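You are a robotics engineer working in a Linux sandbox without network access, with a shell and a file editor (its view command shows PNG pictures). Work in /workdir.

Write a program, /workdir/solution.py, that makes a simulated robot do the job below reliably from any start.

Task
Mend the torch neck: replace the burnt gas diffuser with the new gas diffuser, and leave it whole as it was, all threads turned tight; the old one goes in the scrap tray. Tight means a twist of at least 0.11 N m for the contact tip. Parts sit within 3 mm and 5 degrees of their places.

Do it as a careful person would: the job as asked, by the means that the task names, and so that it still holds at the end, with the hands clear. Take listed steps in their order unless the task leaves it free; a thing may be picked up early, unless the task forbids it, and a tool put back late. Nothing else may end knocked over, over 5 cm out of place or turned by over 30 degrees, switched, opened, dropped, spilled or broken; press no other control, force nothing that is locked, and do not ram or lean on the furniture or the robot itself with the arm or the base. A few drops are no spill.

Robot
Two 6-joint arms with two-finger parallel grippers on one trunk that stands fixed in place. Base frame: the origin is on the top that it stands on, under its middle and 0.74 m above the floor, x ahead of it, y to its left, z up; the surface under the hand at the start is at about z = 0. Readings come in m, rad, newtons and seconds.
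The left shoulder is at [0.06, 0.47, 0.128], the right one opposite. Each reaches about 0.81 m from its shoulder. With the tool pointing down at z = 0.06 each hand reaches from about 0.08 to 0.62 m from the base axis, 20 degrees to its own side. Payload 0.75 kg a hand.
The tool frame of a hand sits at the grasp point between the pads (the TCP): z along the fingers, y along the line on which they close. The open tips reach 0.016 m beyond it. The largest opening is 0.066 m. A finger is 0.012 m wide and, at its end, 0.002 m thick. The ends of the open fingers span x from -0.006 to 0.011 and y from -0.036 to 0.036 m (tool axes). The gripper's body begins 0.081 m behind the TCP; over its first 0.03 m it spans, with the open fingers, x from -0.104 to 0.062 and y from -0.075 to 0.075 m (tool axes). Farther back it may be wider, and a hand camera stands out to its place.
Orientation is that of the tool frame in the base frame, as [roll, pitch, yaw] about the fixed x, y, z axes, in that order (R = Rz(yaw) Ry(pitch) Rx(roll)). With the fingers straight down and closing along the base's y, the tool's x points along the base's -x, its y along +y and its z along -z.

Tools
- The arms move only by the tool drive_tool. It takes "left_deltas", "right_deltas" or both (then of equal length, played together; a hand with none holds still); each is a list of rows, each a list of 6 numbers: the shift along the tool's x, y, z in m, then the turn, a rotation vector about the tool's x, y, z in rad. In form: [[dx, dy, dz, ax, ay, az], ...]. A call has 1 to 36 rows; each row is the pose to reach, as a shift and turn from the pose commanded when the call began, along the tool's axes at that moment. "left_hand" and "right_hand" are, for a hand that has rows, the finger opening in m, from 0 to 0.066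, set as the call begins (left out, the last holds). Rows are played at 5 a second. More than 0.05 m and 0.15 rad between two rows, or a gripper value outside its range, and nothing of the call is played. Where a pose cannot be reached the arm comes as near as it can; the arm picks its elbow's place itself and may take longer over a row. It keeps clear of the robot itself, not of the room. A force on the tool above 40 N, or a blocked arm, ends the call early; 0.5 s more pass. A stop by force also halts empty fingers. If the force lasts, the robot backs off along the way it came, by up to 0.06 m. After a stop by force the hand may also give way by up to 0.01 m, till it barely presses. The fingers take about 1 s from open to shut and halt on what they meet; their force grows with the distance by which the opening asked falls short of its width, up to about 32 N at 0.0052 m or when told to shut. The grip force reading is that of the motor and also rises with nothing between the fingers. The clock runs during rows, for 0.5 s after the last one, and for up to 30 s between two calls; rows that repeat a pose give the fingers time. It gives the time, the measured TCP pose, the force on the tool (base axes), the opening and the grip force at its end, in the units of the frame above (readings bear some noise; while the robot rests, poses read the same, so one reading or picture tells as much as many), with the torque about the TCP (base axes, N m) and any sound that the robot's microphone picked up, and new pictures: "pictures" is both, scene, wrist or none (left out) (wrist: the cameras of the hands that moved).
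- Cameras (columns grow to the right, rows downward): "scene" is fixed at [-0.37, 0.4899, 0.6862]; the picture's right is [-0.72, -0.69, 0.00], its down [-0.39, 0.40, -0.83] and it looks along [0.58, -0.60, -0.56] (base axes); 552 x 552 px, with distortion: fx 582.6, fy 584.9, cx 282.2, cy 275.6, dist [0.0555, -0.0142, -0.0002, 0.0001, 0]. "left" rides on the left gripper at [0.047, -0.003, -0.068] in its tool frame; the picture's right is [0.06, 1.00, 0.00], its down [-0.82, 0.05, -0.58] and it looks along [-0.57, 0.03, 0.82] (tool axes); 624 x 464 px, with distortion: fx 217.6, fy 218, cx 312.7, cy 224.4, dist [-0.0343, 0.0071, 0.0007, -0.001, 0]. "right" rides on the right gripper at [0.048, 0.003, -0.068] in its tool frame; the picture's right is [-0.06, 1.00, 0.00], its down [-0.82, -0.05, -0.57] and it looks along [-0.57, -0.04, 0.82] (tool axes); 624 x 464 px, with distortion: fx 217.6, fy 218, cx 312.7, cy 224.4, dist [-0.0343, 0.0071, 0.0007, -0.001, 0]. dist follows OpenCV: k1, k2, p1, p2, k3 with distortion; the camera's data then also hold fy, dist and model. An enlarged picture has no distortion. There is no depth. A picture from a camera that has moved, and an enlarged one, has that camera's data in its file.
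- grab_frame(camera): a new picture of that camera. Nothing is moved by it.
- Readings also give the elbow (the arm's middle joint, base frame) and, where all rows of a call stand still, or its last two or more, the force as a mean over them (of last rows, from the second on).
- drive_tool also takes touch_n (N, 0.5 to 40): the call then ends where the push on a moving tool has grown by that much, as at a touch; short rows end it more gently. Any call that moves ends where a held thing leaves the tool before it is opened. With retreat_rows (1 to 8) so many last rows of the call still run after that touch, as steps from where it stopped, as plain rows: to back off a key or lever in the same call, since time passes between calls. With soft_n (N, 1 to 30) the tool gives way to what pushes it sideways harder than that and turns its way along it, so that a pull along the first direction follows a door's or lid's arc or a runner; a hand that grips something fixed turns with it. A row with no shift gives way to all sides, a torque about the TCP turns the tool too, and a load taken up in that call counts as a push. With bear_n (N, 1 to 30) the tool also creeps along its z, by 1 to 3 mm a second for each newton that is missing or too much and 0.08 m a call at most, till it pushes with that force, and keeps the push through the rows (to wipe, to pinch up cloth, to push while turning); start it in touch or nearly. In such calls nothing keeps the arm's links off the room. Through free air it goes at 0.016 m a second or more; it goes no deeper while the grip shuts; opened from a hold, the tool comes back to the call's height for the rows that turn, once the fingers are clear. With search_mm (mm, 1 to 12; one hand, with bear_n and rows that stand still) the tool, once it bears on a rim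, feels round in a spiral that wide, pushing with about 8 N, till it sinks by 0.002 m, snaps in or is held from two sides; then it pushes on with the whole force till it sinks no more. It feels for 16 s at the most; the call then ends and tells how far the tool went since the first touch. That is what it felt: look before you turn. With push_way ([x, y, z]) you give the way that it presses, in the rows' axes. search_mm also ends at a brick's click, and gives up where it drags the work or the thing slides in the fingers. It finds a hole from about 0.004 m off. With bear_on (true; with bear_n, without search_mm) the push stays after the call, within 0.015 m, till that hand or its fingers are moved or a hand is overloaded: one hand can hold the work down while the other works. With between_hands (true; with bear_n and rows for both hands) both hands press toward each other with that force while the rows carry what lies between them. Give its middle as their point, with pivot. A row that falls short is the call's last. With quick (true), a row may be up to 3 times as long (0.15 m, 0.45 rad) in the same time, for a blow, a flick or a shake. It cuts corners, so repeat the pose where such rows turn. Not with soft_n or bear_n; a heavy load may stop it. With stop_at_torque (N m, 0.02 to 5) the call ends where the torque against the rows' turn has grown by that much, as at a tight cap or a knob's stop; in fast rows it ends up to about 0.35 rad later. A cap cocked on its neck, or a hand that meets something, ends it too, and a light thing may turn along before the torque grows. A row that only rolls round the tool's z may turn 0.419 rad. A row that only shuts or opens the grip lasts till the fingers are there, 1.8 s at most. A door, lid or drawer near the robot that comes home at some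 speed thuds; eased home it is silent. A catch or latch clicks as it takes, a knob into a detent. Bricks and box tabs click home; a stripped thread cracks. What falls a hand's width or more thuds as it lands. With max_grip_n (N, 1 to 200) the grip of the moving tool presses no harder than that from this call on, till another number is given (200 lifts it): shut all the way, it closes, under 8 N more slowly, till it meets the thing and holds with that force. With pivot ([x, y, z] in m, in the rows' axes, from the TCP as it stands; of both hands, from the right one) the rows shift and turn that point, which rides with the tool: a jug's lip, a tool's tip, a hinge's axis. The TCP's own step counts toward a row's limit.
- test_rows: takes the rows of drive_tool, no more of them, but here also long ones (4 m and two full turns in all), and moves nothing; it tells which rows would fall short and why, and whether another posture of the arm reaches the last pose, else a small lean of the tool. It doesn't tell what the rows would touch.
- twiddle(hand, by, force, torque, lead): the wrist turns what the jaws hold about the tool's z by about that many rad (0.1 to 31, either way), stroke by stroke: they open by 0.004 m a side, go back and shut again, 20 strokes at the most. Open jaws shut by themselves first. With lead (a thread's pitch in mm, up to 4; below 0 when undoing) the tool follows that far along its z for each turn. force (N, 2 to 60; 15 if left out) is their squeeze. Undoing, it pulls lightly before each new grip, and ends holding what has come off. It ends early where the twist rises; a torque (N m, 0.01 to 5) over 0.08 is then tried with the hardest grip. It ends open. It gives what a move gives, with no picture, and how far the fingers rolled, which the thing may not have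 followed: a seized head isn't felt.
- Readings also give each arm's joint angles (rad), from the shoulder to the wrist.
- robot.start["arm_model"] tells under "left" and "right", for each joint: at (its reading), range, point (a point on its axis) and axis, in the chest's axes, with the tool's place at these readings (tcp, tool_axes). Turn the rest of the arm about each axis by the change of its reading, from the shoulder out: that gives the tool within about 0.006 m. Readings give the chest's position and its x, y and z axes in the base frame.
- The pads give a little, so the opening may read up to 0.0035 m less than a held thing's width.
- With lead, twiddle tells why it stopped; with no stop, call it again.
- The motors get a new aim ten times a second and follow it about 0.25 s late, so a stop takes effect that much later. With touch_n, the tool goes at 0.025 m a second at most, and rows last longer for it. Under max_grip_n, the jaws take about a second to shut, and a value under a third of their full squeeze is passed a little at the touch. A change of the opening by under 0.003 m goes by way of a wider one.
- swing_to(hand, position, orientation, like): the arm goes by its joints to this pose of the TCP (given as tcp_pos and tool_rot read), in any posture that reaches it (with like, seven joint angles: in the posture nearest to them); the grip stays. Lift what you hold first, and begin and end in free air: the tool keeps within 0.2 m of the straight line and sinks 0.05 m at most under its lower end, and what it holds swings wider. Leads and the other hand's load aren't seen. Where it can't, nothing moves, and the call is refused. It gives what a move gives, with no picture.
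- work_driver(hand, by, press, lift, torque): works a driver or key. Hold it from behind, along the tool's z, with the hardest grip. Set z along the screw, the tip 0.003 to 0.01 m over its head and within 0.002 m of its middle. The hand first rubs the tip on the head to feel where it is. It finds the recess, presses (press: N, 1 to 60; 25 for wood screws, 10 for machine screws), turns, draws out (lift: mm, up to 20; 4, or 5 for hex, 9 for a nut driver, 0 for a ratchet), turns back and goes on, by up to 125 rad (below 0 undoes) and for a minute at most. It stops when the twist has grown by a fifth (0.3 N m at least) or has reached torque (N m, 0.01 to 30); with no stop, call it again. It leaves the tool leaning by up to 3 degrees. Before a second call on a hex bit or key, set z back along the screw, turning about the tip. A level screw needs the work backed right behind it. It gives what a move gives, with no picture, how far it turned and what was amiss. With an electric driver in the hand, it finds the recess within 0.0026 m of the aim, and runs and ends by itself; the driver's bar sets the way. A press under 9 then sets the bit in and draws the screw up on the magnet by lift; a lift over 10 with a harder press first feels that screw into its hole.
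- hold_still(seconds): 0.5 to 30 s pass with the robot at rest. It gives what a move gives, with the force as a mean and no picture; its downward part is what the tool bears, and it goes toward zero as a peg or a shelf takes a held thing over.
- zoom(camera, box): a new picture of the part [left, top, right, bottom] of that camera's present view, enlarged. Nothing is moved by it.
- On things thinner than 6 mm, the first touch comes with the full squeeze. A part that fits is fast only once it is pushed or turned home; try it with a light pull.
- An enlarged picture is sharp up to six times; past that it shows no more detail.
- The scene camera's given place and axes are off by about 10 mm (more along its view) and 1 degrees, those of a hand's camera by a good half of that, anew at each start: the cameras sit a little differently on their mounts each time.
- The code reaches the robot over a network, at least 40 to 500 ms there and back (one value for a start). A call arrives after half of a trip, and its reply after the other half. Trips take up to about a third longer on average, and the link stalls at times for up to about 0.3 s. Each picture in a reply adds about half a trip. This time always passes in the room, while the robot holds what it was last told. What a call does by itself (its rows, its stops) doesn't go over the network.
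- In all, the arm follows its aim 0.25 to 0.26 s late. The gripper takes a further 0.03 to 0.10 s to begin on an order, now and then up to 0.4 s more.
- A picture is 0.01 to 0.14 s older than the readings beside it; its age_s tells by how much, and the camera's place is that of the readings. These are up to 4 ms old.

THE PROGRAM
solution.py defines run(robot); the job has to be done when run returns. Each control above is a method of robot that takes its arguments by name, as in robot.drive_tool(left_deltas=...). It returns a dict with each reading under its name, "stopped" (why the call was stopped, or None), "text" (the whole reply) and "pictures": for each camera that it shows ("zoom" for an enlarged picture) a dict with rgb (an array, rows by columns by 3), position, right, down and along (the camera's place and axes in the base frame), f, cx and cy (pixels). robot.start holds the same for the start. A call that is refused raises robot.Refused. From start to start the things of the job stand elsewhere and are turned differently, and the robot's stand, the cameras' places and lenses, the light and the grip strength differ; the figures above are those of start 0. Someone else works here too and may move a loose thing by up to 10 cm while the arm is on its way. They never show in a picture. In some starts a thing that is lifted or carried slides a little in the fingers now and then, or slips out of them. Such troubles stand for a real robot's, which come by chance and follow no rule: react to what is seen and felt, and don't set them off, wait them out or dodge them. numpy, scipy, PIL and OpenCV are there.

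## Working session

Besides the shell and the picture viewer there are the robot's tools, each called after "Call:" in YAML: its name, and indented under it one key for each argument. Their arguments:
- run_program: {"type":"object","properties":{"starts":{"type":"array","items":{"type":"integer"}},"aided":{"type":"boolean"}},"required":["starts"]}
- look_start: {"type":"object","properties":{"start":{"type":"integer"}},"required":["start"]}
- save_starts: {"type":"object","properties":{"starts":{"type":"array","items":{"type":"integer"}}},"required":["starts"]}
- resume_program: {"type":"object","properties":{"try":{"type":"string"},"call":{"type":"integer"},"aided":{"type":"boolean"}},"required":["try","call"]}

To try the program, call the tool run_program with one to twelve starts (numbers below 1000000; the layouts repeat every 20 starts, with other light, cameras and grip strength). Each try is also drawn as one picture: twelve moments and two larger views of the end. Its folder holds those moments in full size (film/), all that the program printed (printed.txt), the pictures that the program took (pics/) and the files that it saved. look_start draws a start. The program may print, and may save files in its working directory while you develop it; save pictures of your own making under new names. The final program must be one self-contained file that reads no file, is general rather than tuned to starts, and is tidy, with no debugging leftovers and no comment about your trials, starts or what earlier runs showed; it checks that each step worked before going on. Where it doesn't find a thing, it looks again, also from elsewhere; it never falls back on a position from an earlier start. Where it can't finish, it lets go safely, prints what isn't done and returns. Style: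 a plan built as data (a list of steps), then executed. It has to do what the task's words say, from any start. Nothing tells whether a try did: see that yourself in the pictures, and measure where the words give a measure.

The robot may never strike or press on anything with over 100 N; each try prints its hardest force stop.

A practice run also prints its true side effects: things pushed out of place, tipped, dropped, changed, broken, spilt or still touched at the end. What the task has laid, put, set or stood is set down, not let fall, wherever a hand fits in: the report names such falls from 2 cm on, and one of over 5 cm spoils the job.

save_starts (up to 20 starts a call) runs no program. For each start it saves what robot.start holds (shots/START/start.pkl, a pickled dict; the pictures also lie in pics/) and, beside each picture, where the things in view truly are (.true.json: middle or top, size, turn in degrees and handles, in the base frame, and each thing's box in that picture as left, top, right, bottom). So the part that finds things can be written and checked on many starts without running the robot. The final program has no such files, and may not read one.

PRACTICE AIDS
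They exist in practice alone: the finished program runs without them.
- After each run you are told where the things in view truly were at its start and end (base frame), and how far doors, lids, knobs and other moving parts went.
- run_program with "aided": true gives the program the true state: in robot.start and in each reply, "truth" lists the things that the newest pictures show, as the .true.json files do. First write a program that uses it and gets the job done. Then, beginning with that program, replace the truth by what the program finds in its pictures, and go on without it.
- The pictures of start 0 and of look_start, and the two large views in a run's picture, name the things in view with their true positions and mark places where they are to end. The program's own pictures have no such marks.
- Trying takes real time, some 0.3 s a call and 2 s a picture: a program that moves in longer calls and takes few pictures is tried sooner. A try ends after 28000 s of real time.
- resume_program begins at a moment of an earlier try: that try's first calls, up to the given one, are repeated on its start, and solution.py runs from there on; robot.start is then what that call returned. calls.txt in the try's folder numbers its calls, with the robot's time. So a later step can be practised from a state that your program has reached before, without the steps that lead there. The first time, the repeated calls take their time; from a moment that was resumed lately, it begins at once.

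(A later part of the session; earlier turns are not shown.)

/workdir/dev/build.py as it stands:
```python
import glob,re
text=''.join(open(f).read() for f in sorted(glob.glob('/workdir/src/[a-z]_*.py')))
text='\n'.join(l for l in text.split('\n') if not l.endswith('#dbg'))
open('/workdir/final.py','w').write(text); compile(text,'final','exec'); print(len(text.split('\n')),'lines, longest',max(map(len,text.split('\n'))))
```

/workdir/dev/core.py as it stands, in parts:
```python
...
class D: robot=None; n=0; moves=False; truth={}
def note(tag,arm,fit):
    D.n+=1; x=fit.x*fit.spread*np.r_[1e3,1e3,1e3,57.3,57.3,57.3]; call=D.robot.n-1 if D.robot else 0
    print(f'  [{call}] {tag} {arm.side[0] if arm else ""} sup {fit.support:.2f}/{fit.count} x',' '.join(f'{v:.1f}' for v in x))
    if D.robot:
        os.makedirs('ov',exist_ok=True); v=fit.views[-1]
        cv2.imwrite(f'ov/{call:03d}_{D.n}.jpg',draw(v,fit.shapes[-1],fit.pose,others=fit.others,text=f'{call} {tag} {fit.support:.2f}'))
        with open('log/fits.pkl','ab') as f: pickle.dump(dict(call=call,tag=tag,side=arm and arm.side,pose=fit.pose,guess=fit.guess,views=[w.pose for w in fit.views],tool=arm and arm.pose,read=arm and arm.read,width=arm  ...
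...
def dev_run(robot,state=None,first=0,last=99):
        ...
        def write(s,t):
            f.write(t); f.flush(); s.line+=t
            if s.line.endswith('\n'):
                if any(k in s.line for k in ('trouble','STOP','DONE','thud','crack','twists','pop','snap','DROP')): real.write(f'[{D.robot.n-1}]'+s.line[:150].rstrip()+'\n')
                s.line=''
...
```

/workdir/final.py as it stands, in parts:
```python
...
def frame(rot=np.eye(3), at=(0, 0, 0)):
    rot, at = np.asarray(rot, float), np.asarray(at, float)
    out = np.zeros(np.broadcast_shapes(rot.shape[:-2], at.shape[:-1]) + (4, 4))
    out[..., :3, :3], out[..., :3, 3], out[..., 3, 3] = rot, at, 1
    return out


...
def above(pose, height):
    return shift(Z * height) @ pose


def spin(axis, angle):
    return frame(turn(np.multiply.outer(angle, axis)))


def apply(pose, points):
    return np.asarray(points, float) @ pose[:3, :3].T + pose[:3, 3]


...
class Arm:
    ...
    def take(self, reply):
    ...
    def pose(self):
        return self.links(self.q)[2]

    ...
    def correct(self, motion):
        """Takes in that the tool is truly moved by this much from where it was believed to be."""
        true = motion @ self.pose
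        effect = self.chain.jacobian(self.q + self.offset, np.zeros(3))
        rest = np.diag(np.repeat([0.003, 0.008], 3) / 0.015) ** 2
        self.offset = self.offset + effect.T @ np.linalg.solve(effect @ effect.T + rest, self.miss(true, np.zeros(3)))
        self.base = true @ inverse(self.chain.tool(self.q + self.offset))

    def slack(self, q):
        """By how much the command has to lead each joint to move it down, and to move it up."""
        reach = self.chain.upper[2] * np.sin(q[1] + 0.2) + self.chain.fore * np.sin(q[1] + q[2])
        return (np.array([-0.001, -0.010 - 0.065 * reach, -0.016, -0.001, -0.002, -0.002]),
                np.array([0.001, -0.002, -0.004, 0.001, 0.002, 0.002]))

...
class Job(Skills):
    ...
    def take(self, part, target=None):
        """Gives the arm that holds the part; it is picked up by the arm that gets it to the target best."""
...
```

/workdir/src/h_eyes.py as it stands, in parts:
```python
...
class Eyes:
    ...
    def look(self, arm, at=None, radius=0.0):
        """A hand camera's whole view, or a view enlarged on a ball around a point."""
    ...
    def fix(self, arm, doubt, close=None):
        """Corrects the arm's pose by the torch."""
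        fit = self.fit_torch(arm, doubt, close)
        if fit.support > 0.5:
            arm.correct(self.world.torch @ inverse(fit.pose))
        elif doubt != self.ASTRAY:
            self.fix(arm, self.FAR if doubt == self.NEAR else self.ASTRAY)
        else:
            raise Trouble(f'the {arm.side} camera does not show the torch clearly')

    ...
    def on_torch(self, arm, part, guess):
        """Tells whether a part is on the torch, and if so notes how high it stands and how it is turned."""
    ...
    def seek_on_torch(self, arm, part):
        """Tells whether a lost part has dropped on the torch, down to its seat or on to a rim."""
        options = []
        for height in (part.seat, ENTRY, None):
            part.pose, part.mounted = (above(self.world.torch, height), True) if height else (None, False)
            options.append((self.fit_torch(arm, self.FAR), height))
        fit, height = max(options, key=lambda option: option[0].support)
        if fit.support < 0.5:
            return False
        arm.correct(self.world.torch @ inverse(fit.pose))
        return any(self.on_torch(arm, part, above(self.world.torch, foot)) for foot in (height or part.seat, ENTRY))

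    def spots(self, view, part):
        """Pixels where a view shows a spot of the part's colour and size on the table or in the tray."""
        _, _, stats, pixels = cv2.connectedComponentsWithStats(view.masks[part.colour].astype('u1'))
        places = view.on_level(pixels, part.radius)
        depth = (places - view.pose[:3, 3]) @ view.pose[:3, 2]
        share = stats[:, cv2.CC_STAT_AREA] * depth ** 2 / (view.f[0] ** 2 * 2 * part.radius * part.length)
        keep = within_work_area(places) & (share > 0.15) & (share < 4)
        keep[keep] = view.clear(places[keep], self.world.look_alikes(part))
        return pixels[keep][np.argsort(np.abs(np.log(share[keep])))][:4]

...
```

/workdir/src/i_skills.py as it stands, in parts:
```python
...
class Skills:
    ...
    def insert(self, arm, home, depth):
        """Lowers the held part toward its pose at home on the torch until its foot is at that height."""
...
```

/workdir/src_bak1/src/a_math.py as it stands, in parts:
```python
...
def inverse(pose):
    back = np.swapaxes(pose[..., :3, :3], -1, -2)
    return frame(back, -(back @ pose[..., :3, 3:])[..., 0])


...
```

```bash
cd /workdir && cat src/d_fit.py | sed -n 1,244p
```

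```text
# ---------------------------------------------------------------- fitting edge models to pictures
# An edge point is a row of: place, direction along the edge, direction out of the thing, and its
# tint, which says how log RGB changes from outside to inside.

RED, BLUE, YELLOW = np.array([1, -.7, -.3]), np.array([-.3, -.7, 1]), np.array([.7, .3, -1])
GREY, SOOT, STEEL = np.array([.9, -.8, .4]), np.array([-.25, -.1, -.65]), np.array([.8, .4, -.4])
BRIGHT, DARK, EITHER = np.array([.4, .4, .2]), np.array([-.4, -.4, -.2]), np.zeros(3)


class View:
    """A picture and its camera."""

    def __init__(self, picture):
        self.rgb = picture['rgb'].astype('f4')
        axes = np.c_[picture['right'], picture['down'], picture['along']]
        self.pose = frame(Rotation.from_matrix(axes).as_matrix(), picture['position'])
        self.f = np.array([picture['f'], picture.get('fy', picture['f'])])
        self.centre = np.array([picture['cx'], picture['cy']])
        self.dist = np.array(picture.get('dist', np.zeros(5)), float)
        self.size = np.array(self.rgb.shape[1::-1])
        self.screen = []    # solids of the own hand that hide things

    @cached_property
    def masks(self):
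        return colour_masks(self)

    def pixels(self, points):
        local = (points - self.pose[:3, 3]) @ self.pose[:3, :3]
        x, y = np.moveaxis(np.clip(local[..., :2] / np.maximum(local[..., 2:], 1e-3), -3, 3), -1, 0)
        k1, k2, p1, p2, _ = self.dist
        r2 = x * x + y * y
        swell = 1 + k1 * r2 + k2 * r2 * r2
        return self.centre + self.f * np.stack([x * swell + 2 * p1 * x * y + p2 * (r2 + 2 * x * x),
                                                y * swell + p1 * (r2 + 2 * y * y) + 2 * p2 * x * y], -1)

    def on_level(self, pixels, height):
        """Where the rays through these pixels meet a level plane."""
        flat = (np.reshape(pixels, (-1, 1, 2)) - self.centre) / self.f
        flat = cv2.undistortPoints(flat, np.eye(3), self.dist)[:, 0]
        rays = np.c_[flat, np.ones(len(flat))] @ self.pose[:3, :3].T
        return self.pose[:3, 3] + rays * (height - self.pose[2, 3]) / np.minimum(rays[:, 2:], -1e-3)

    def shows(self, pixels, margin=0):
        return ((pixels >= margin) & (pixels <= self.size - 1 - margin)).all(-1)

    def sample(self, image, pixels):
        index = np.clip(np.rint(pixels).astype(int), 0, self.size - 1)
        return image[index[..., 1], index[..., 0]]

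    def clear(self, points, solids=()):
        """Which points have a free line of sight."""
        solids = [*solids, *self.screen]
        way = self.pose[:3, 3] - points
        length = norm(way, axis=-1, keepdims=True)
        steps = np.cumsum(np.minimum(0.0006 * 1.15 ** np.arange(50), 0.004))
        steps = np.c_[np.minimum(steps, length), np.maximum(length - np.arange(0.05, 0.12, 0.004), steps[0])]
        probes = points[:, None] + unit(way)[:, None] * steps[..., None]
        return (union(solids)(probes) > -2e-4).all(1) if solids else np.ones(len(points), bool)


def edge_points(places, along, outward, tint):
    return np.hstack([np.broadcast_to(part, places.shape) for part in (places, along, outward, tint)])


def edge_line(a, b, outward, tint, count):
    a, b = np.array(a, float), np.array(b, float)
    return edge_points(a + np.outer((np.arange(count) + .5) / count, b - a), unit(b - a), outward, tint)


def circle(count):
    angles = np.arange(count) * 2 * np.pi / count
    return np.c_[np.cos(angles), np.sin(angles), np.zeros(count)]


class Shape:
    """A thing as the cameras see it: its edges from a given eye, and the solid that hides them."""

    def __init__(self, edges, solid):
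        self.edges, self.solid = edges, solid

    def __add__(self, other):
        return Shape(lambda eye: np.vstack([self.edges(eye), other.edges(eye)]), union([self.solid, other.solid]))

    def at(self, pose):
        def edges(eye):
            rows = self.edges(apply(inverse(pose), eye))
            turned = rows[:, 3:9].reshape(-1, 2, 3) @ pose[:3, :3].T
            return np.c_[apply(pose, rows[:, :3]), turned.reshape(-1, 6), rows[:, 9:]]
        return Shape(edges, placed(pose, self.solid))

    def blank(self):
        """The thing only as something that hides others."""
        return Shape(lambda eye: np.zeros((0, 12)), self.solid)


def turned_shape(profile, count=36):
    """A turned part. Its convex profile runs out along the bottom, up, and in along the top, as rows of
    radius (mm), height (mm), the tint of the face that follows, and the tint of the ring itself
    where the faces on both sides of it show (None: no edge is seen there)."""
    corners = np.array([row[:2] for row in profile]) * 1e-3
    runs = unit(np.diff(corners, axis=0))
    normals, radial = np.c_[runs[:, 1], -runs[:, 0]], circle(count)
    lift = lambda pair, spokes=radial: pair[0] * spokes + pair[1] * Z

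    def edges(eye):
        rows = []
        for i in range(1, len(corners) - 1):
            ring = lift(corners[i])
            before, after = (np.sum(unit(eye - ring) * lift(normals[k]), 1) for k in (i - 1, i))
            outward = lift(unit(normals[i - 1] + normals[i]))
            for mask, out, tint in (((before > 0.05) & (after < 0), outward, profile[i - 1][2]),
                                    ((before < 0) & (after > 0.05), outward, profile[i][2]),
                                    ((before > 0.15) & (after > 0.15), lift(runs[i]), profile[i][3])):
                if tint is not None:
                    rows.append(edge_points(ring, np.cross(Z, radial), out, tint)[mask])
        for (r0, z0), (r1, z1), row in zip(corners, corners[1:], profile):
            slant = (r0 + (r1 - r0) * (eye[2] - z0) / max(z1 - z0, 1e-6)) / max(norm(eye[:2]), 1e-6)
            if z1 - z0 > 0.004 and abs(slant) < 1 and row[2] is not None:
                for side in (1, -1):
                    spoke = turn(Z * (np.arctan2(eye[1], eye[0]) + side * np.arccos(slant))) @ X
                    rows.append(edge_line(lift((r0, z0), spoke), lift((r1, z1), spoke), spoke, row[2],
                                          int(min(4 + 350 * (z1 - z0), 18))))
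        return np.vstack(rows)

    def solid(points):
        section = np.stack([norm(points[..., :2], axis=-1), points[..., 2]], -1)
        return (section @ normals.T - np.sum(corners[:-1] * normals, 1)).max(-1)
    return Shape(edges, solid)


class Outline:
    """The edge points of a shape that one view can show, and their normals in the picture."""

    def __init__(self, view, shape, pose, others=()):
        shape = shape.at(pose)
        rows = shape.edges(view.pose[:3, 3])
        rows = rows[view.shows(view.pixels(rows[:, :3]), 3)]
        rows = rows[view.clear(rows[:, :3], [shape.solid, *others])]
        self.view, self.points, self.tints = view, rows[:, :3], rows[:, 9:]
        self.pixels = view.pixels(self.points)
        along, out = (view.pixels(self.points + 1e-4 * rows[:, k:k + 3]) - self.pixels for k in (3, 6))
        self.normals = unit(along[:, ::-1] * [1, -1])
        self.normals *= np.sign(np.sum(self.normals * out, 1))[:, None]

    def offsets(self, motions):
        """How far (px) each motion of the shape takes each point along its normal."""
        moved = self.points @ np.swapaxes(motions[:, :3, :3], 1, 2) + motions[:, None, :3, 3]
        return np.sum((self.view.pixels(moved) - self.pixels) * self.normals, -1)

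    def contrast(self, motions, scale):
        """For each motion, how well the tints agree with the picture blurred to a scale (px)."""
        image = cv2.GaussianBlur(np.log(self.view.rgb + 10), (0, 0), 0.6 * scale)
        moved = self.view.pixels(self.points @ np.swapaxes(motions[:, :3, :3], 1, 2) + motions[:, None, :3, 3])
        step = (self.view.sample(image, moved - scale * self.normals)
                - self.view.sample(image, moved + scale * self.normals))
        agreement = np.where(self.tints.any(1), np.sum(step * self.tints, -1), 0.15 * np.abs(step).sum(-1))
        return (np.tanh(agreement / 0.25) * self.view.shows(moved)).sum(-1)

    def match(self, reach):
        """The offset (px) to the best edge within reach of each point, and whether there is one."""
        across = np.arange(-reach - 3, reach + 3.01, 0.5)
        grid = (self.pixels[:, None, None] + self.normals[:, None, None] * across[:, None, None]
                + (self.normals[:, ::-1] * [1, -1])[:, None, None] * np.array([-1.5, 0, 1.5])[:, None])
        strips = cv2.remap(self.view.rgb, grid.reshape(len(grid), -1, 2).astype('f4'), None, cv2.INTER_LINEAR,
                           borderMode=cv2.BORDER_REPLICATE).reshape(*grid.shape[:3], 3).mean(2)
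        slope = -2 * gaussian_filter1d(strips, 2, axis=1, order=1)
        relative = slope / (gaussian_filter1d(strips, 3, axis=1) + 10)
        strength = np.maximum(np.einsum('nsk,nk->ns', relative, self.tints),
                              np.where(self.tints.any(1), 0.2, 0.5)[:, None] * norm(relative, axis=2))
        strength = (strength * np.exp(-0.5 * (across / reach) ** 2))[:, 6:-6]
        each, best = np.arange(len(grid)), strength.argmax(1)
        found = (strength[each, best] > 0.025) & (best > 0) & (best < strength.shape[1] - 1)
        near = best[:, None] + 6 + np.arange(-4, 5)
        weight = np.maximum(np.einsum('nsk,nk->ns', slope[each[:, None], near], slope[each, best + 6]), 0) ** 2
        return (weight * across[near]).sum(1) / (weight.sum(1) + 1e-9), found


class Fit:
    """The pose of a shape in some views, starting from a guess.

    The guess may be off by `spread`: one sigma of shift along, and turn about, the axes of the frame
    `pivot`. `support` is the share of the shape's edge points that were found where the fit puts them."""

    def __init__(self, views, shape, guess, pivot, spread, others=()):
        self.views, self.guess, self.others = views, guess, others
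        self.shapes = shape if isinstance(shape, list) else [shape] * len(views)
        self.pivot, self.spread = pivot, np.array(spread, float)
        results = [self.polish(x) for x in [np.zeros(6), *self.search()]]
        self.support, self.count, self.x = max(results, key=lambda result: result[0] - 0.003 * result[2] @ result[2])
        self.pose = self.motion(self.x) @ guess

    def motion(self, x):
        row = x * self.spread
        return self.pivot @ frame(turn(row[..., 3:]), row[..., :3]) @ inverse(self.pivot)

    def outlines(self, x):
        found = [Outline(view, shape, self.motion(x) @ self.guess, self.others)
                 for view, shape in zip(self.views, self.shapes)]
        return [outline for outline in found if len(outline.points)]

    def slopes(self, outline, x):
        return outline.offsets(self.motion(x + 1e-3 * np.eye(6)) @ inverse(self.motion(x))).T / 1e-3

    def search(self):
        """Random search from coarse to fine in the first view; gives the best few distinct poses."""
        random = np.random.default_rng(0)
        outline = Outline(self.views[0], self.shapes[0], self.guess, self.others)
        if len(outline.points) < 10:
            return []
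        slopes = self.slopes(outline, np.zeros(6))
        metric = slopes.T @ slopes / len(slopes)
        scale = max(np.sqrt(np.trace(metric)) / 4, 1.5)
        crowd = np.vstack([np.zeros(6), 1.3 * random.normal(size=(1500, 6))])
        for step in range(int(np.log(scale / 1.2) / 0.35) + 3):
            score = outline.contrast(self.motion(crowd), scale) / len(slopes) - 0.004 * (crowd ** 2).sum(1)
            crowd, best = crowd[np.argsort(-score)], []
            while len(crowd) and len(best) < 12:
                best.append(crowd[0])
                apart = crowd - crowd[0]
                crowd = crowd[np.sum(apart @ metric * apart, 1) > scale ** 2]
            noise = np.linalg.cholesky(np.linalg.inv(4 * metric / scale ** 2 + 2 * np.eye(6)))
            parents = np.repeat(best, 120 // (1 + np.arange(len(best))), axis=0)
            crowd = np.vstack([best, parents + random.normal(size=parents.shape) @ noise.T])
            scale = max(scale * 0.7, 1.2)
        return best[:3]

    def polish(self, x):
        widest = min(view.f[0] for view in self.views)
        for reach in (4, 3, 2):
            outlines = self.outlines(x)
            if not outlines:
                return 0, 0, x
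            matches = [o.match(reach * (o.view.f[0] / widest) ** (0.3 * (reach - 1.5))) for o in outlines]
            miss, found = (np.concatenate(part) for part in zip(*matches))
            slopes = np.vstack([self.slopes(outline, x) for outline in outlines])
            change = np.zeros(6)
            for sigma in np.geomspace(reach, 0.6, 6):
                weight = 0.5 * found / (1 + ((miss - slopes @ change) / sigma) ** 2) ** 2 / max(sigma, 1) ** 2
                change = np.linalg.solve(slopes.T @ (slopes * weight[:, None]) + np.eye(6), slopes.T @ (weight * miss) - x)
            x = x + change
        hits = found * np.exp(-0.5 * ((miss - slopes @ change) / 0.8) ** 2)
        return hits.sum() / max(len(hits), 20), len(hits), x
```

```bash
cd /workdir && python - <<'E'
p='src/h_eyes.py'; s=open(p).read()
old="""    def spots(self, view, part):"""
new="""    def seek_aslant(self, arm, part):
        \"\"\"Tells whether the lost shroud has dropped over the tip and hangs there aslant, and if so notes its pose.\"\"\"
        foot = above(self.world.torch, ENTRY + 0.004)
        view = self.look(arm, apply(foot, Z * part.length / 2), 0.07)
        fit = max((Fit([view], part.shape, foot @ spin(Z, heading) @ spin(X, 0.25), foot, [0.004] * 3 + [0.08, 0.08, 0.001])
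                   for heading in HEADINGS[::3]), key=lambda fit: fit.support * (fit.count >= 45))
        note('aslant', arm, fit) #dbg
        if fit.support > 0.6 and fit.count >= 45:
            part.pose, part.mounted = frame(fit.pose[:3, :3], foot[:3, 3]), True
            arm.correct(part.pose @ inverse(fit.pose))
        return part.mounted

    def spots(self, view, part):"""
assert old in s; s=s.replace(old,new)
old="""        if fit.support < 0.5:
            return False
        arm.correct(self.world.torch @ inverse(fit.pose))
        return any(self.on_torch(arm, part, above(self.world.torch, foot)) for foot in (height or part.seat, ENTRY))
"""
new="""        if fit.support > 0.5:
            arm.correct(self.world.torch @ inverse(fit.pose))
            if any(self.on_torch(arm, part, above(self.world.torch, foot)) for foot in (height or part.seat, ENTRY)):
                return True
        return part.name == 'shroud' and self.seek_aslant(arm, part)
"""
assert old in s; s=s.replace(old,new)
open(p,'w').write(s)
E
cat > dev/aslant.py <<'E'
import sys; sys.path.insert(0,'/workdir/dev')
import core
from core import *
def run(robot):
    old=core.start
    def start(rb,state):
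        job=old(rb,state); sh=job.world.parts['shroud']; sh.pose=None; sh.mounted=False
        for a in job.arms: a.take(robot.start); a.aim=a.q+np.mean(a.slack(a.q),axis=0)
        return job
    core.start=start
    core.dev_run(robot,'/workdir/runs/058_start13/p1.pkl',1,1)
E
cp dev/aslant.py solution.py
```

```text
(no output)
```

Call:
resume_program:
  try: "058_start13"
  call: 39

```text
start 13: the program ran to its end; ended at 167 s after 42 calls; force stops 0; side effects: none; picture: runs/063_start13/film.png
truly, at the start (base frame, m): gas diffuser middle [0.125, -0.163, 0.012], turned 126.0 degrees; gas shroud middle [0.09, -0.01, 0.171], turned -90.0 degrees; scrap tray top [0.085, 0.235, 0.004], turned -77.0 degrees; clipboard middle [0.37, -0.45, 0.009], turned -86.0 degrees; leaflet middle [0.365, 0.009, 0.133], turned -83.0 degrees; scrap tray middle [0.085, 0.235, 0.015], turned -77.0 degrees
truly, at the end (base frame, m): gas diffuser middle [0.125, -0.163, 0.012], turned 126.0 degrees; contact tip middle [0.09, -0.01, 0.187], turned -90.0 degrees; gas shroud middle [0.182, -0.271, 0.039], turned -143.0 degrees; burnt gas diffuser middle [0.09, -0.01, 0.162], turned -90.0 degrees; scrap tray top [0.085, 0.235, 0.004], turned -77.0 degrees; scrap tray middle [0.085, 0.235, 0.015], turned -77.0 degrees; clipboard middle [0.37, -0.45, 0.009], turned -86.0 degrees; tip block middle [-0.067, -0.142, 0.01], turned -56.0 degrees; leaflet middle [0.365, 0.009, 0.133], turned -83.0 degrees
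[67]DONE 68 cpu 6
```

```bash
cd /workdir && python dev/build.py && cp final.py solution.py && grep -n "dbg\|note(\|D\.\|open(" solution.py; python -m pyflakes solution.py 2>&1 | head; sed -n 1,25p solution.py; awk 'length>125' solution.py | wc -l
```

```text
1785 lines, longest 138
python3.13: No module named pyflakes
from functools import cached_property

import cv2
import numpy as np
from scipy.ndimage import gaussian_filter1d
from scipy.spatial.transform import Rotation

X, Y, Z = np.eye(3)
norm, inverse = np.linalg.norm, np.linalg.inv


class Trouble(Exception):
    """A step could not be done."""


# ---------------------------------------------------------------- frames

def turn(vector):
    vector = np.array(vector, float)
    return Rotation.from_rotvec(vector.reshape(-1, 3)).as_matrix().reshape(vector.shape + (3,))


def turn_vector(rot):
    return Rotation.from_matrix(rot).as_rotvec()

7
```

Call:
run_program:
  starts: [60,61,62,63,64,65,66,67,68,69,70,73]

```text
start 60: the program ran to its end; ended at 741 s after 400 calls; force stops 0; side effects: none; picture: runs/064_start60/film.png
truly, at the start (base frame, m): gas diffuser middle [0.087, 0.031, 0.012], turned 157.0 degrees; contact tip middle [0.19, -0.06, 0.187], turned -90.0 degrees; gas shroud middle [0.19, -0.06, 0.171], turned -90.0 degrees; scrap tray top [0.14, 0.156, 0.004], turned -63.0 degrees; leaflet middle [0.368, -0.056, 0.133], turned -95.0 degrees; scrap tray middle [0.14, 0.156, 0.015], turned -63.0 degrees; clipboard middle [0.47, -0.5, 0.009], turned -86.0 degrees; tip block middle [0.189, -0.285, 0.01], turned -92.0 degrees
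truly, at the end (base frame, m): gas diffuser middle [0.19, -0.061, 0.162], turned -163.0 degrees; contact tip middle [0.19, -0.06, 0.187], turned 129.0 degrees; gas shroud middle [0.19, -0.06, 0.171], turned -89.0 degrees; burnt gas diffuser middle [0.141, 0.162, 0.016], turned -169.0 degrees; scrap tray top [0.14, 0.156, 0.004], turned -63.0 degrees; tip block middle [0.189, -0.285, 0.01], turned -92.0 degrees; clipboard middle [0.47, -0.5, 0.009], turned -86.0 degrees; scrap tray middle [0.14, 0.156, 0.015], turned -63.0 degrees; leaflet middle [0.368, -0.056, 0.133], turned -95.0 degrees
look the table over
take the shroud off and stand it aside
get the new diffuser within reach
unscrew the contact tip
take the burnt diffuser off
put the new diffuser on
screw the contact tip in tight
put the shroud on
see the burnt diffuser into the scrap tray
take the hands clear
Done: the torch neck is whole with its new diffuser, and the burnt one is in the scrap tray.

start 61: the program ran to its end; ended at 746 s after 399 calls; force stops 0; side effects: none; picture: runs/064_start61/film.png
truly, at the start (base frame, m): gas diffuser middle [0.17, -0.078, 0.012], turned -43.0 degrees; contact tip middle [0.24, -0.06, 0.187], turned -90.0 degrees; gas shroud middle [0.24, -0.06, 0.171], turned -90.0 degrees; scrap tray top [0.164, 0.15, 0.004], turned -82.0 degrees; tip block middle [0.124, -0.232, 0.01], turned -55.0 degrees; leaflet middle [0.536, -0.04, 0.133], turned -82.0 degrees
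truly, at the end (base frame, m): gas diffuser middle [0.24, -0.061, 0.162], turned 46.0 degrees; contact tip middle [0.24, -0.06, 0.187], turned 131.0 degrees; gas shroud middle [0.24, -0.06, 0.171], turned -45.0 degrees; burnt gas diffuser middle [0.16, 0.152, 0.016], turned -8.0 degrees; scrap tray top [0.164, 0.15, 0.004], turned -82.0 degrees; tip block middle [0.124, -0.232, 0.01], turned -55.0 degrees; clipboard middle [0.52, -0.5, 0.009], turned -86.0 degrees; scrap tray middle [0.164, 0.15, 0.015], turned -82.0 degrees
look the table over
take the shroud off and stand it aside
get the new diffuser within reach
unscrew the contact tip
take the burnt diffuser off
put the new diffuser on
  trouble: the new diffuser is not where it was
screw the contact tip in tight
put the shroud on
see the burnt diffuser into the scrap tray
take the hands clear
Done: the torch neck is whole with its new diffuser, and the burnt one is in the scrap tray.

start 62: the program ran to its end; ended at 972 s after 520 calls; force stops 1, the hardest at 40 N; side effects: none; picture: runs/064_start62/film.png
truly, at the start (base frame, m): gas diffuser middle [0.118, -0.215, 0.012], turned 131.0 degrees; contact tip middle [0.29, -0.01, 0.187], turned -90.0 degrees; gas shroud middle [0.29, -0.01, 0.171], turned -90.0 degrees; scrap tray top [0.254, 0.243, 0.004], turned -106.0 degrees; scrap tray middle [0.254, 0.243, 0.015], turned -106.0 degrees; tip block middle [0.357, -0.241, 0.01], turned -83.0 degrees; clipboard middle [0.57, -0.45, 0.009], turned -86.0 degrees; leaflet middle [0.544, -0.068, 0.133], turned -88.0 degrees
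truly, at the end (base frame, m): gas diffuser middle [0.291, -0.01, 0.162], turned 138.0 degrees; contact tip middle [0.29, -0.01, 0.187], turned 123.0 degrees; gas shroud middle [0.29, -0.01, 0.171], turned -45.0 degrees; burnt gas diffuser middle [0.252, 0.246, 0.016], turned -46.0 degrees; scrap tray top [0.257, 0.241, 0.004], turned -106.0 degrees; scrap tray middle [0.257, 0.241, 0.015], turned -106.0 degrees; tip block middle [0.357, -0.241, 0.01], turned -83.0 degrees; clipboard middle [0.57, -0.45, 0.009], turned -86.0 degrees
look the table over
take the shroud off and stand it aside
get the new diffuser within reach
unscrew the contact tip
take the burnt diffuser off
put the new diffuser on
screw the contact tip in tight
put the shroud on
see the burnt diffuser into the scrap tray
take the hands clear
Done: the torch neck is whole with its new diffuser, and the burnt one is in the scrap tray.

start 63: the program ran to its end; ended at 747 s after 410 calls; force stops 0; side effects: none; picture: runs/064_start63/film.png
truly, at the start (base frame, m): gas diffuser middle [0.195, -0.118, 0.012], turned -118.0 degrees; contact tip middle [0.24, -0.06, 0.187], turned -90.0 degrees; gas shroud middle [0.24, -0.06, 0.171], turned -90.0 degrees; scrap tray top [0.234, 0.196, 0.004], turned -97.0 degrees; leaflet middle [0.427, -0.129, 0.133], turned -89.0 degrees; tip block middle [0.061, -0.279, 0.01], turned -114.0 degrees
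truly, at the end (base frame, m): gas diffuser middle [0.24, -0.061, 0.162], turned -167.0 degrees; contact tip middle [0.24, -0.06, 0.187], turned 130.0 degrees; gas shroud middle [0.24, -0.06, 0.171], turned -149.0 degrees; burnt gas diffuser middle [0.228, 0.197, 0.016], turned -37.0 degrees; scrap tray top [0.234, 0.195, 0.004], turned -97.0 degrees; scrap tray middle [0.234, 0.195, 0.015], turned -97.0 degrees; tip block middle [0.061, -0.279, 0.01], turned -114.0 degrees; clipboard middle [0.52, -0.5, 0.009], turned -86.0 degrees; leaflet middle [0.427, -0.129, 0.133], turned -89.0 degrees
look the table over
take the shroud off and stand it aside
get the new diffuser within reach
unscrew the contact tip
take the burnt diffuser off
put the new diffuser on
  trouble: the new diffuser is not where it was
screw the contact tip in tight
put the shroud on
see the burnt diffuser into the scrap tray
take the hands clear
Done: the torch neck is whole with its new diffuser, and the burnt one is in the scrap tray.

start 64: the program ran to its end; ended at 931 s after 446 calls; force stops 0; side effects: none; picture: runs/064_start64/film.png
truly, at the start (base frame, m): gas diffuser middle [0.167, -0.071, 0.012], turned 136.0 degrees; gas shroud middle [0.19, 0.04, 0.171], turned -90.0 degrees; scrap tray top [0.074, 0.166, 0.004], turned -130.0 degrees; clipboard middle [0.47, -0.4, 0.009], turned -86.0 degrees; scrap tray middle [0.074, 0.166, 0.015], turned -130.0 degrees
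truly, at the end (base frame, m): gas shroud middle [0.19, 0.04, 0.171], turned 120.0 degrees; burnt gas diffuser middle [0.069, 0.169, 0.016], turned -11.0 degrees; scrap tray top [0.074, 0.165, 0.004], turned -130.0 degrees; clipboard middle [0.47, -0.4, 0.009], turned -86.0 degrees; scrap tray middle [0.074, 0.165, 0.015], turned -130.0 degrees; tip block middle [0.068, -0.115, 0.01], turned -63.0 degrees; leaflet middle [0.482, -0.041, 0.133], turned -93.0 degrees
look the table over
take the shroud off and stand it aside
get the new diffuser within reach
unscrew the contact tip
take the burnt diffuser off
put the new diffuser on
screw the contact tip in tight
put the shroud on
see the burnt diffuser into the scrap tray
take the hands clear
Done: the torch neck is whole with its new diffuser, and the burnt one is in the scrap tray.

start 65: the program ran to its end; ended at 1014 s after 494 calls; force stops 0; side effects: none; picture: runs/064_start65/film.png
truly, at the start (base frame, m): gas diffuser middle [0.019, -0.242, 0.012], turned -170.0 degrees; gas shroud middle [0.09, -0.06, 0.171], turned -90.0 degrees; scrap tray top [0.052, 0.17, 0.004], turned -98.0 degrees; clipboard middle [0.37, -0.5, 0.009], turned -86.0 degrees; tip block middle [0.064, -0.341, 0.01], turned -96.0 degrees
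truly, at the end (base frame, m): gas diffuser middle [0.09, -0.061, 0.162], turned 86.0 degrees; contact tip middle [0.09, -0.06, 0.187], turned 128.0 degrees; gas shroud middle [0.09, -0.06, 0.171], turned -75.0 degrees; burnt gas diffuser middle [0.047, 0.173, 0.016], turned 7.0 degrees; scrap tray top [0.052, 0.17, 0.004], turned -98.0 degrees; clipboard middle [0.37, -0.5, 0.009], turned -86.0 degrees; tip block middle [0.064, -0.341, 0.01], turned -96.0 degrees; scrap tray middle [0.052, 0.17, 0.015], turned -98.0 degrees; leaflet middle [0.326, 0.033, 0.133], turned -104.0 degrees
look the table over
take the shroud off and stand it aside
get the new diffuser within reach
unscrew the contact tip
take the burnt diffuser off
put the new diffuser on
screw the contact tip in tight
put the shroud on
see the burnt diffuser into the scrap tray
take the hands clear
Done: the torch neck is whole with its new diffuser, and the burnt one is in the scrap tray.

start 66: the program ran to its end; ended at 692 s after 401 calls; force stops 0; side effects: none; picture: runs/064_start66/film.png
truly, at the start (base frame, m): gas diffuser middle [0.185, -0.097, 0.012], turned -70.0 degrees; gas shroud middle [0.19, -0.01, 0.171], turned -90.0 degrees; scrap tray top [0.089, 0.209, 0.004], turned -59.0 degrees; leaflet middle [0.417, -0.001, 0.133], turned -103.0 degrees; clipboard middle [0.47, -0.45, 0.009], turned -86.0 degrees; tip block middle [0.136, -0.289, 0.01], turned -75.0 degrees; scrap tray middle [0.089, 0.209, 0.015], turned -59.0 degrees
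truly, at the end (base frame, m): gas diffuser middle [0.19, -0.011, 0.162], turned -146.0 degrees; contact tip middle [0.19, -0.01, 0.187], turned 107.0 degrees; gas shroud middle [0.19, -0.01, 0.171], turned 43.0 degrees; burnt gas diffuser middle [0.08, 0.207, 0.016], turned -165.0 degrees; scrap tray top [0.09, 0.208, 0.004], turned -59.0 degrees; tip block middle [0.136, -0.289, 0.01], turned -75.0 degrees; clipboard middle [0.47, -0.45, 0.009], turned -86.0 degrees; scrap tray middle [0.09, 0.208, 0.015], turned -59.0 degrees; leaflet middle [0.417, -0.001, 0.133], turned -103.0 degrees
look the table over
take the shroud off and stand it aside
get the new diffuser within reach
unscrew the contact tip
take the burnt diffuser off
put the new diffuser on
screw the contact tip in tight
put the shroud on
see the burnt diffuser into the scrap tray
take the hands clear
Done: the torch neck is whole with its new diffuser, and the burnt one is in the scrap tray.

start 67: the program ran to its end; ended at 813 s after 472 calls; force stops 0; side effects: none; picture: runs/064_start67/film.png
truly, at the start (base frame, m): gas diffuser middle [0.301, 0.107, 0.012], turned -116.0 degrees; contact tip middle [0.24, 0.04, 0.187], turned -90.0 degrees; gas shroud middle [0.24, 0.04, 0.171], turned -90.0 degrees; scrap tray top [0.148, 0.288, 0.004], turned -101.0 degrees; scrap tray middle [0.148, 0.288, 0.015], turned -101.0 degrees; leaflet middle [0.469, 0.087, 0.133], turned -78.0 degrees; clipboard middle [0.52, -0.4, 0.009], turned -86.0 degrees
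truly, at the end (base frame, m): contact tip middle [0.24, 0.04, 0.187], turned 132.0 degrees; gas shroud middle [0.24, 0.04, 0.171], turned 135.0 degrees; burnt gas diffuser middle [0.152, 0.283, 0.016], turned 93.0 degrees; scrap tray top [0.148, 0.288, 0.004], turned -101.0 degrees; scrap tray middle [0.148, 0.288, 0.015], turned -101.0 degrees; clipboard middle [0.52, -0.4, 0.009], turned -86.0 degrees; tip block middle [0.222, -0.108, 0.01], turned -81.0 degrees; leaflet middle [0.469, 0.087, 0.133], turned -78.0 degrees
look the table over
take the shroud off and stand it aside
get the new diffuser within reach
unscrew the contact tip
take the burnt diffuser off
put the new diffuser on
screw the contact tip in tight
put the shroud on
see the burnt diffuser into the scrap tray
take the hands clear
Done: the torch neck is whole with its new diffuser, and the burnt one is in the scrap tray.

start 68: the program ran to its end; ended at 816 s after 420 calls; force stops 0; side effects: none; picture: runs/064_start68/film.png
truly, at the start (base frame, m): gas diffuser middle [0.12, -0.065, 0.012], turned -33.0 degrees; contact tip middle [0.14, -0.01, 0.187], turned -90.0 degrees; gas shroud middle [0.14, -0.01, 0.171], turned -90.0 degrees; scrap tray top [0.08, 0.194, 0.004], turned -86.0 degrees; leaflet middle [0.379, 0.101, 0.133], turned -90.0 degrees; clipboard middle [0.42, -0.45, 0.009], turned -86.0 degrees; scrap tray middle [0.08, 0.194, 0.015], turned -86.0 degrees
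truly, at the end (base frame, m): gas diffuser middle [0.14, -0.009, 0.162], turned -94.0 degrees; contact tip middle [0.14, -0.01, 0.187], turned 132.0 degrees; gas shroud middle [0.14, -0.01, 0.171], turned -30.0 degrees; burnt gas diffuser middle [0.076, 0.196, 0.016], turned -11.0 degrees; scrap tray top [0.08, 0.194, 0.004], turned -85.0 degrees; clipboard middle [0.42, -0.45, 0.009], turned -86.0 degrees; scrap tray middle [0.08, 0.194, 0.015], turned -85.0 degrees; tip block middle [0.085, -0.172, 0.01], turned -53.0 degrees; leaflet middle [0.379, 0.101, 0.133], turned -90.0 degrees
look the table over
take the shroud off and stand it aside
get the new diffuser within reach
unscrew the contact tip
take the burnt diffuser off
put the new diffuser on
screw the contact tip in tight
put the shroud on
see the burnt diffuser into the scrap tray
take the hands clear
Done: the torch neck is whole with its new diffuser, and the burnt one is in the scrap tray.

start 69: the program ran to its end; ended at 765 s after 453 calls; force stops 0; side effects: none; picture: runs/064_start69/film.png
truly, at the start (base frame, m): gas diffuser middle [0.199, -0.113, 0.012], turned 75.0 degrees; gas shroud middle [0.34, -0.06, 0.171], turned -90.0 degrees; scrap tray top [0.294, 0.186, 0.004], turned -73.0 degrees; tip block middle [0.177, -0.24, 0.01], turned -97.0 degrees; scrap tray middle [0.294, 0.186, 0.015], turned -73.0 degrees
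truly, at the end (base frame, m): gas diffuser middle [0.34, -0.061, 0.162], turned 88.0 degrees; contact tip middle [0.34, -0.06, 0.187], turned 127.0 degrees; gas shroud middle [0.34, -0.06, 0.171], turned -107.0 degrees; burnt gas diffuser middle [0.291, 0.186, 0.016], turned -14.0 degrees; scrap tray top [0.294, 0.186, 0.004], turned -73.0 degrees; tip block middle [0.177, -0.24, 0.01], turned -97.0 degrees; scrap tray middle [0.294, 0.186, 0.015], turned -73.0 degrees; clipboard middle [0.62, -0.5, 0.009], turned -86.0 degrees
look the table over
take the shroud off and stand it aside
get the new diffuser within reach
unscrew the contact tip
take the burnt diffuser off
put the new diffuser on
screw the contact tip in tight
put the shroud on
see the burnt diffuser into the scrap tray
take the hands clear
Done: the torch neck is whole with its new diffuser, and the burnt one is in the scrap tray.

start 70: the program ran to its end; ended at 714 s after 402 calls; force stops 0; side effects: none; picture: runs/064_start70/film.png
truly, at the start (base frame, m): gas diffuser middle [0.151, -0.056, 0.012], turned 128.0 degrees; gas shroud middle [0.24, -0.06, 0.171], turned -90.0 degrees; scrap tray top [0.233, 0.162, 0.004], turned -70.0 degrees; clipboard middle [0.52, -0.5, 0.009], turned -86.0 degrees; tip block middle [0.071, -0.303, 0.01], turned -116.0 degrees; scrap tray middle [0.233, 0.162, 0.015], turned -70.0 degrees
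truly, at the end (base frame, m): gas diffuser middle [0.24, -0.061, 0.162], turned 95.0 degrees; contact tip middle [0.24, -0.06, 0.187], turned 130.0 degrees; gas shroud middle [0.24, -0.06, 0.171], turned -84.0 degrees; tip block middle [0.071, -0.303, 0.01], turned -116.0 degrees; scrap tray middle [0.234, 0.161, 0.015], turned -70.0 degrees; clipboard middle [0.52, -0.5, 0.009], turned -86.0 degrees; leaflet middle [0.519, -0.108, 0.133], turned -86.0 degrees
look the table over
take the shroud off and stand it aside
get the new diffuser within reach
unscrew the contact tip
take the burnt diffuser off
put the new diffuser on
screw the contact tip in tight
put the shroud on
see the burnt diffuser into the scrap tray
take the hands clear
Done: the torch neck is whole with its new diffuser, and the burnt one is in the scrap tray.

start 73: the program ran to its end; ended at 721 s after 400 calls; force stops 0; side effects: none; picture: runs/064_start73/film.png
truly, at the start (base frame, m): gas diffuser middle [0.125, -0.163, 0.012], turned 126.0 degrees; gas shroud middle [0.09, -0.01, 0.171], turned -90.0 degrees; scrap tray top [0.085, 0.235, 0.004], turned -77.0 degrees; clipboard middle [0.37, -0.45, 0.009], turned -86.0 degrees; leaflet middle [0.365, 0.009, 0.133], turned -83.0 degrees; scrap tray middle [0.085, 0.235, 0.015], turned -77.0 degrees
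truly, at the end (base frame, m): gas diffuser middle [0.09, -0.011, 0.162], turned 153.0 degrees; contact tip middle [0.09, -0.01, 0.187], turned 130.0 degrees; gas shroud middle [0.09, -0.01, 0.171], turned -89.0 degrees; burnt gas diffuser middle [0.081, 0.237, 0.016], turned -92.0 degrees; scrap tray top [0.085, 0.234, 0.004], turned -77.0 degrees; clipboard middle [0.37, -0.45, 0.009], turned -86.0 degrees; scrap tray middle [0.085, 0.234, 0.015], turned -77.0 degrees; leaflet middle [0.365, 0.009, 0.133], turned -83.0 degrees
look the table over
take the shroud off and stand it aside
get the new diffuser within reach
unscrew the contact tip
take the burnt diffuser off
put the new diffuser on
screw the contact tip in tight
put the shroud on
see the burnt diffuser into the scrap tray
take the hands clear
Done: the torch neck is whole with its new diffuser, and the burnt one is in the scrap tray.
```

```bash
cd /workdir && cp final.py final_v064.py && grep -n -i "stop" runs/064_start62/calls.txt | head; ls runs/064_start70/film | tail -4; ls runs/064_start70/pics | wc -l; ls runs/064_start70/pics | grep png | sed -n '40,62p' | tr '\n' ' '; head -3 runs/064_start62/calls.txt
```

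```text
08_352s.png
09_439s.png
10_614s.png
11_714s.png
154
216_zoom.png 220_zoom.png 221_left.png 222_zoom.png 225_zoom.png 226_zoom.png 250_zoom.png 251_zoom.png 255_zoom.png 256_zoom.png 262_zoom.png 263_right.png 264_zoom.png 267_zoom.png 268_zoom.png 276_zoom.png 277_zoom.png 286_right.png 287_zoom.png 288_zoom.png 290_zoom.png 292_zoom.png 350_zoom.png 1 1.9 s drive_tool
2 8.6 s drive_tool
3 10.2 s drive_tool
```

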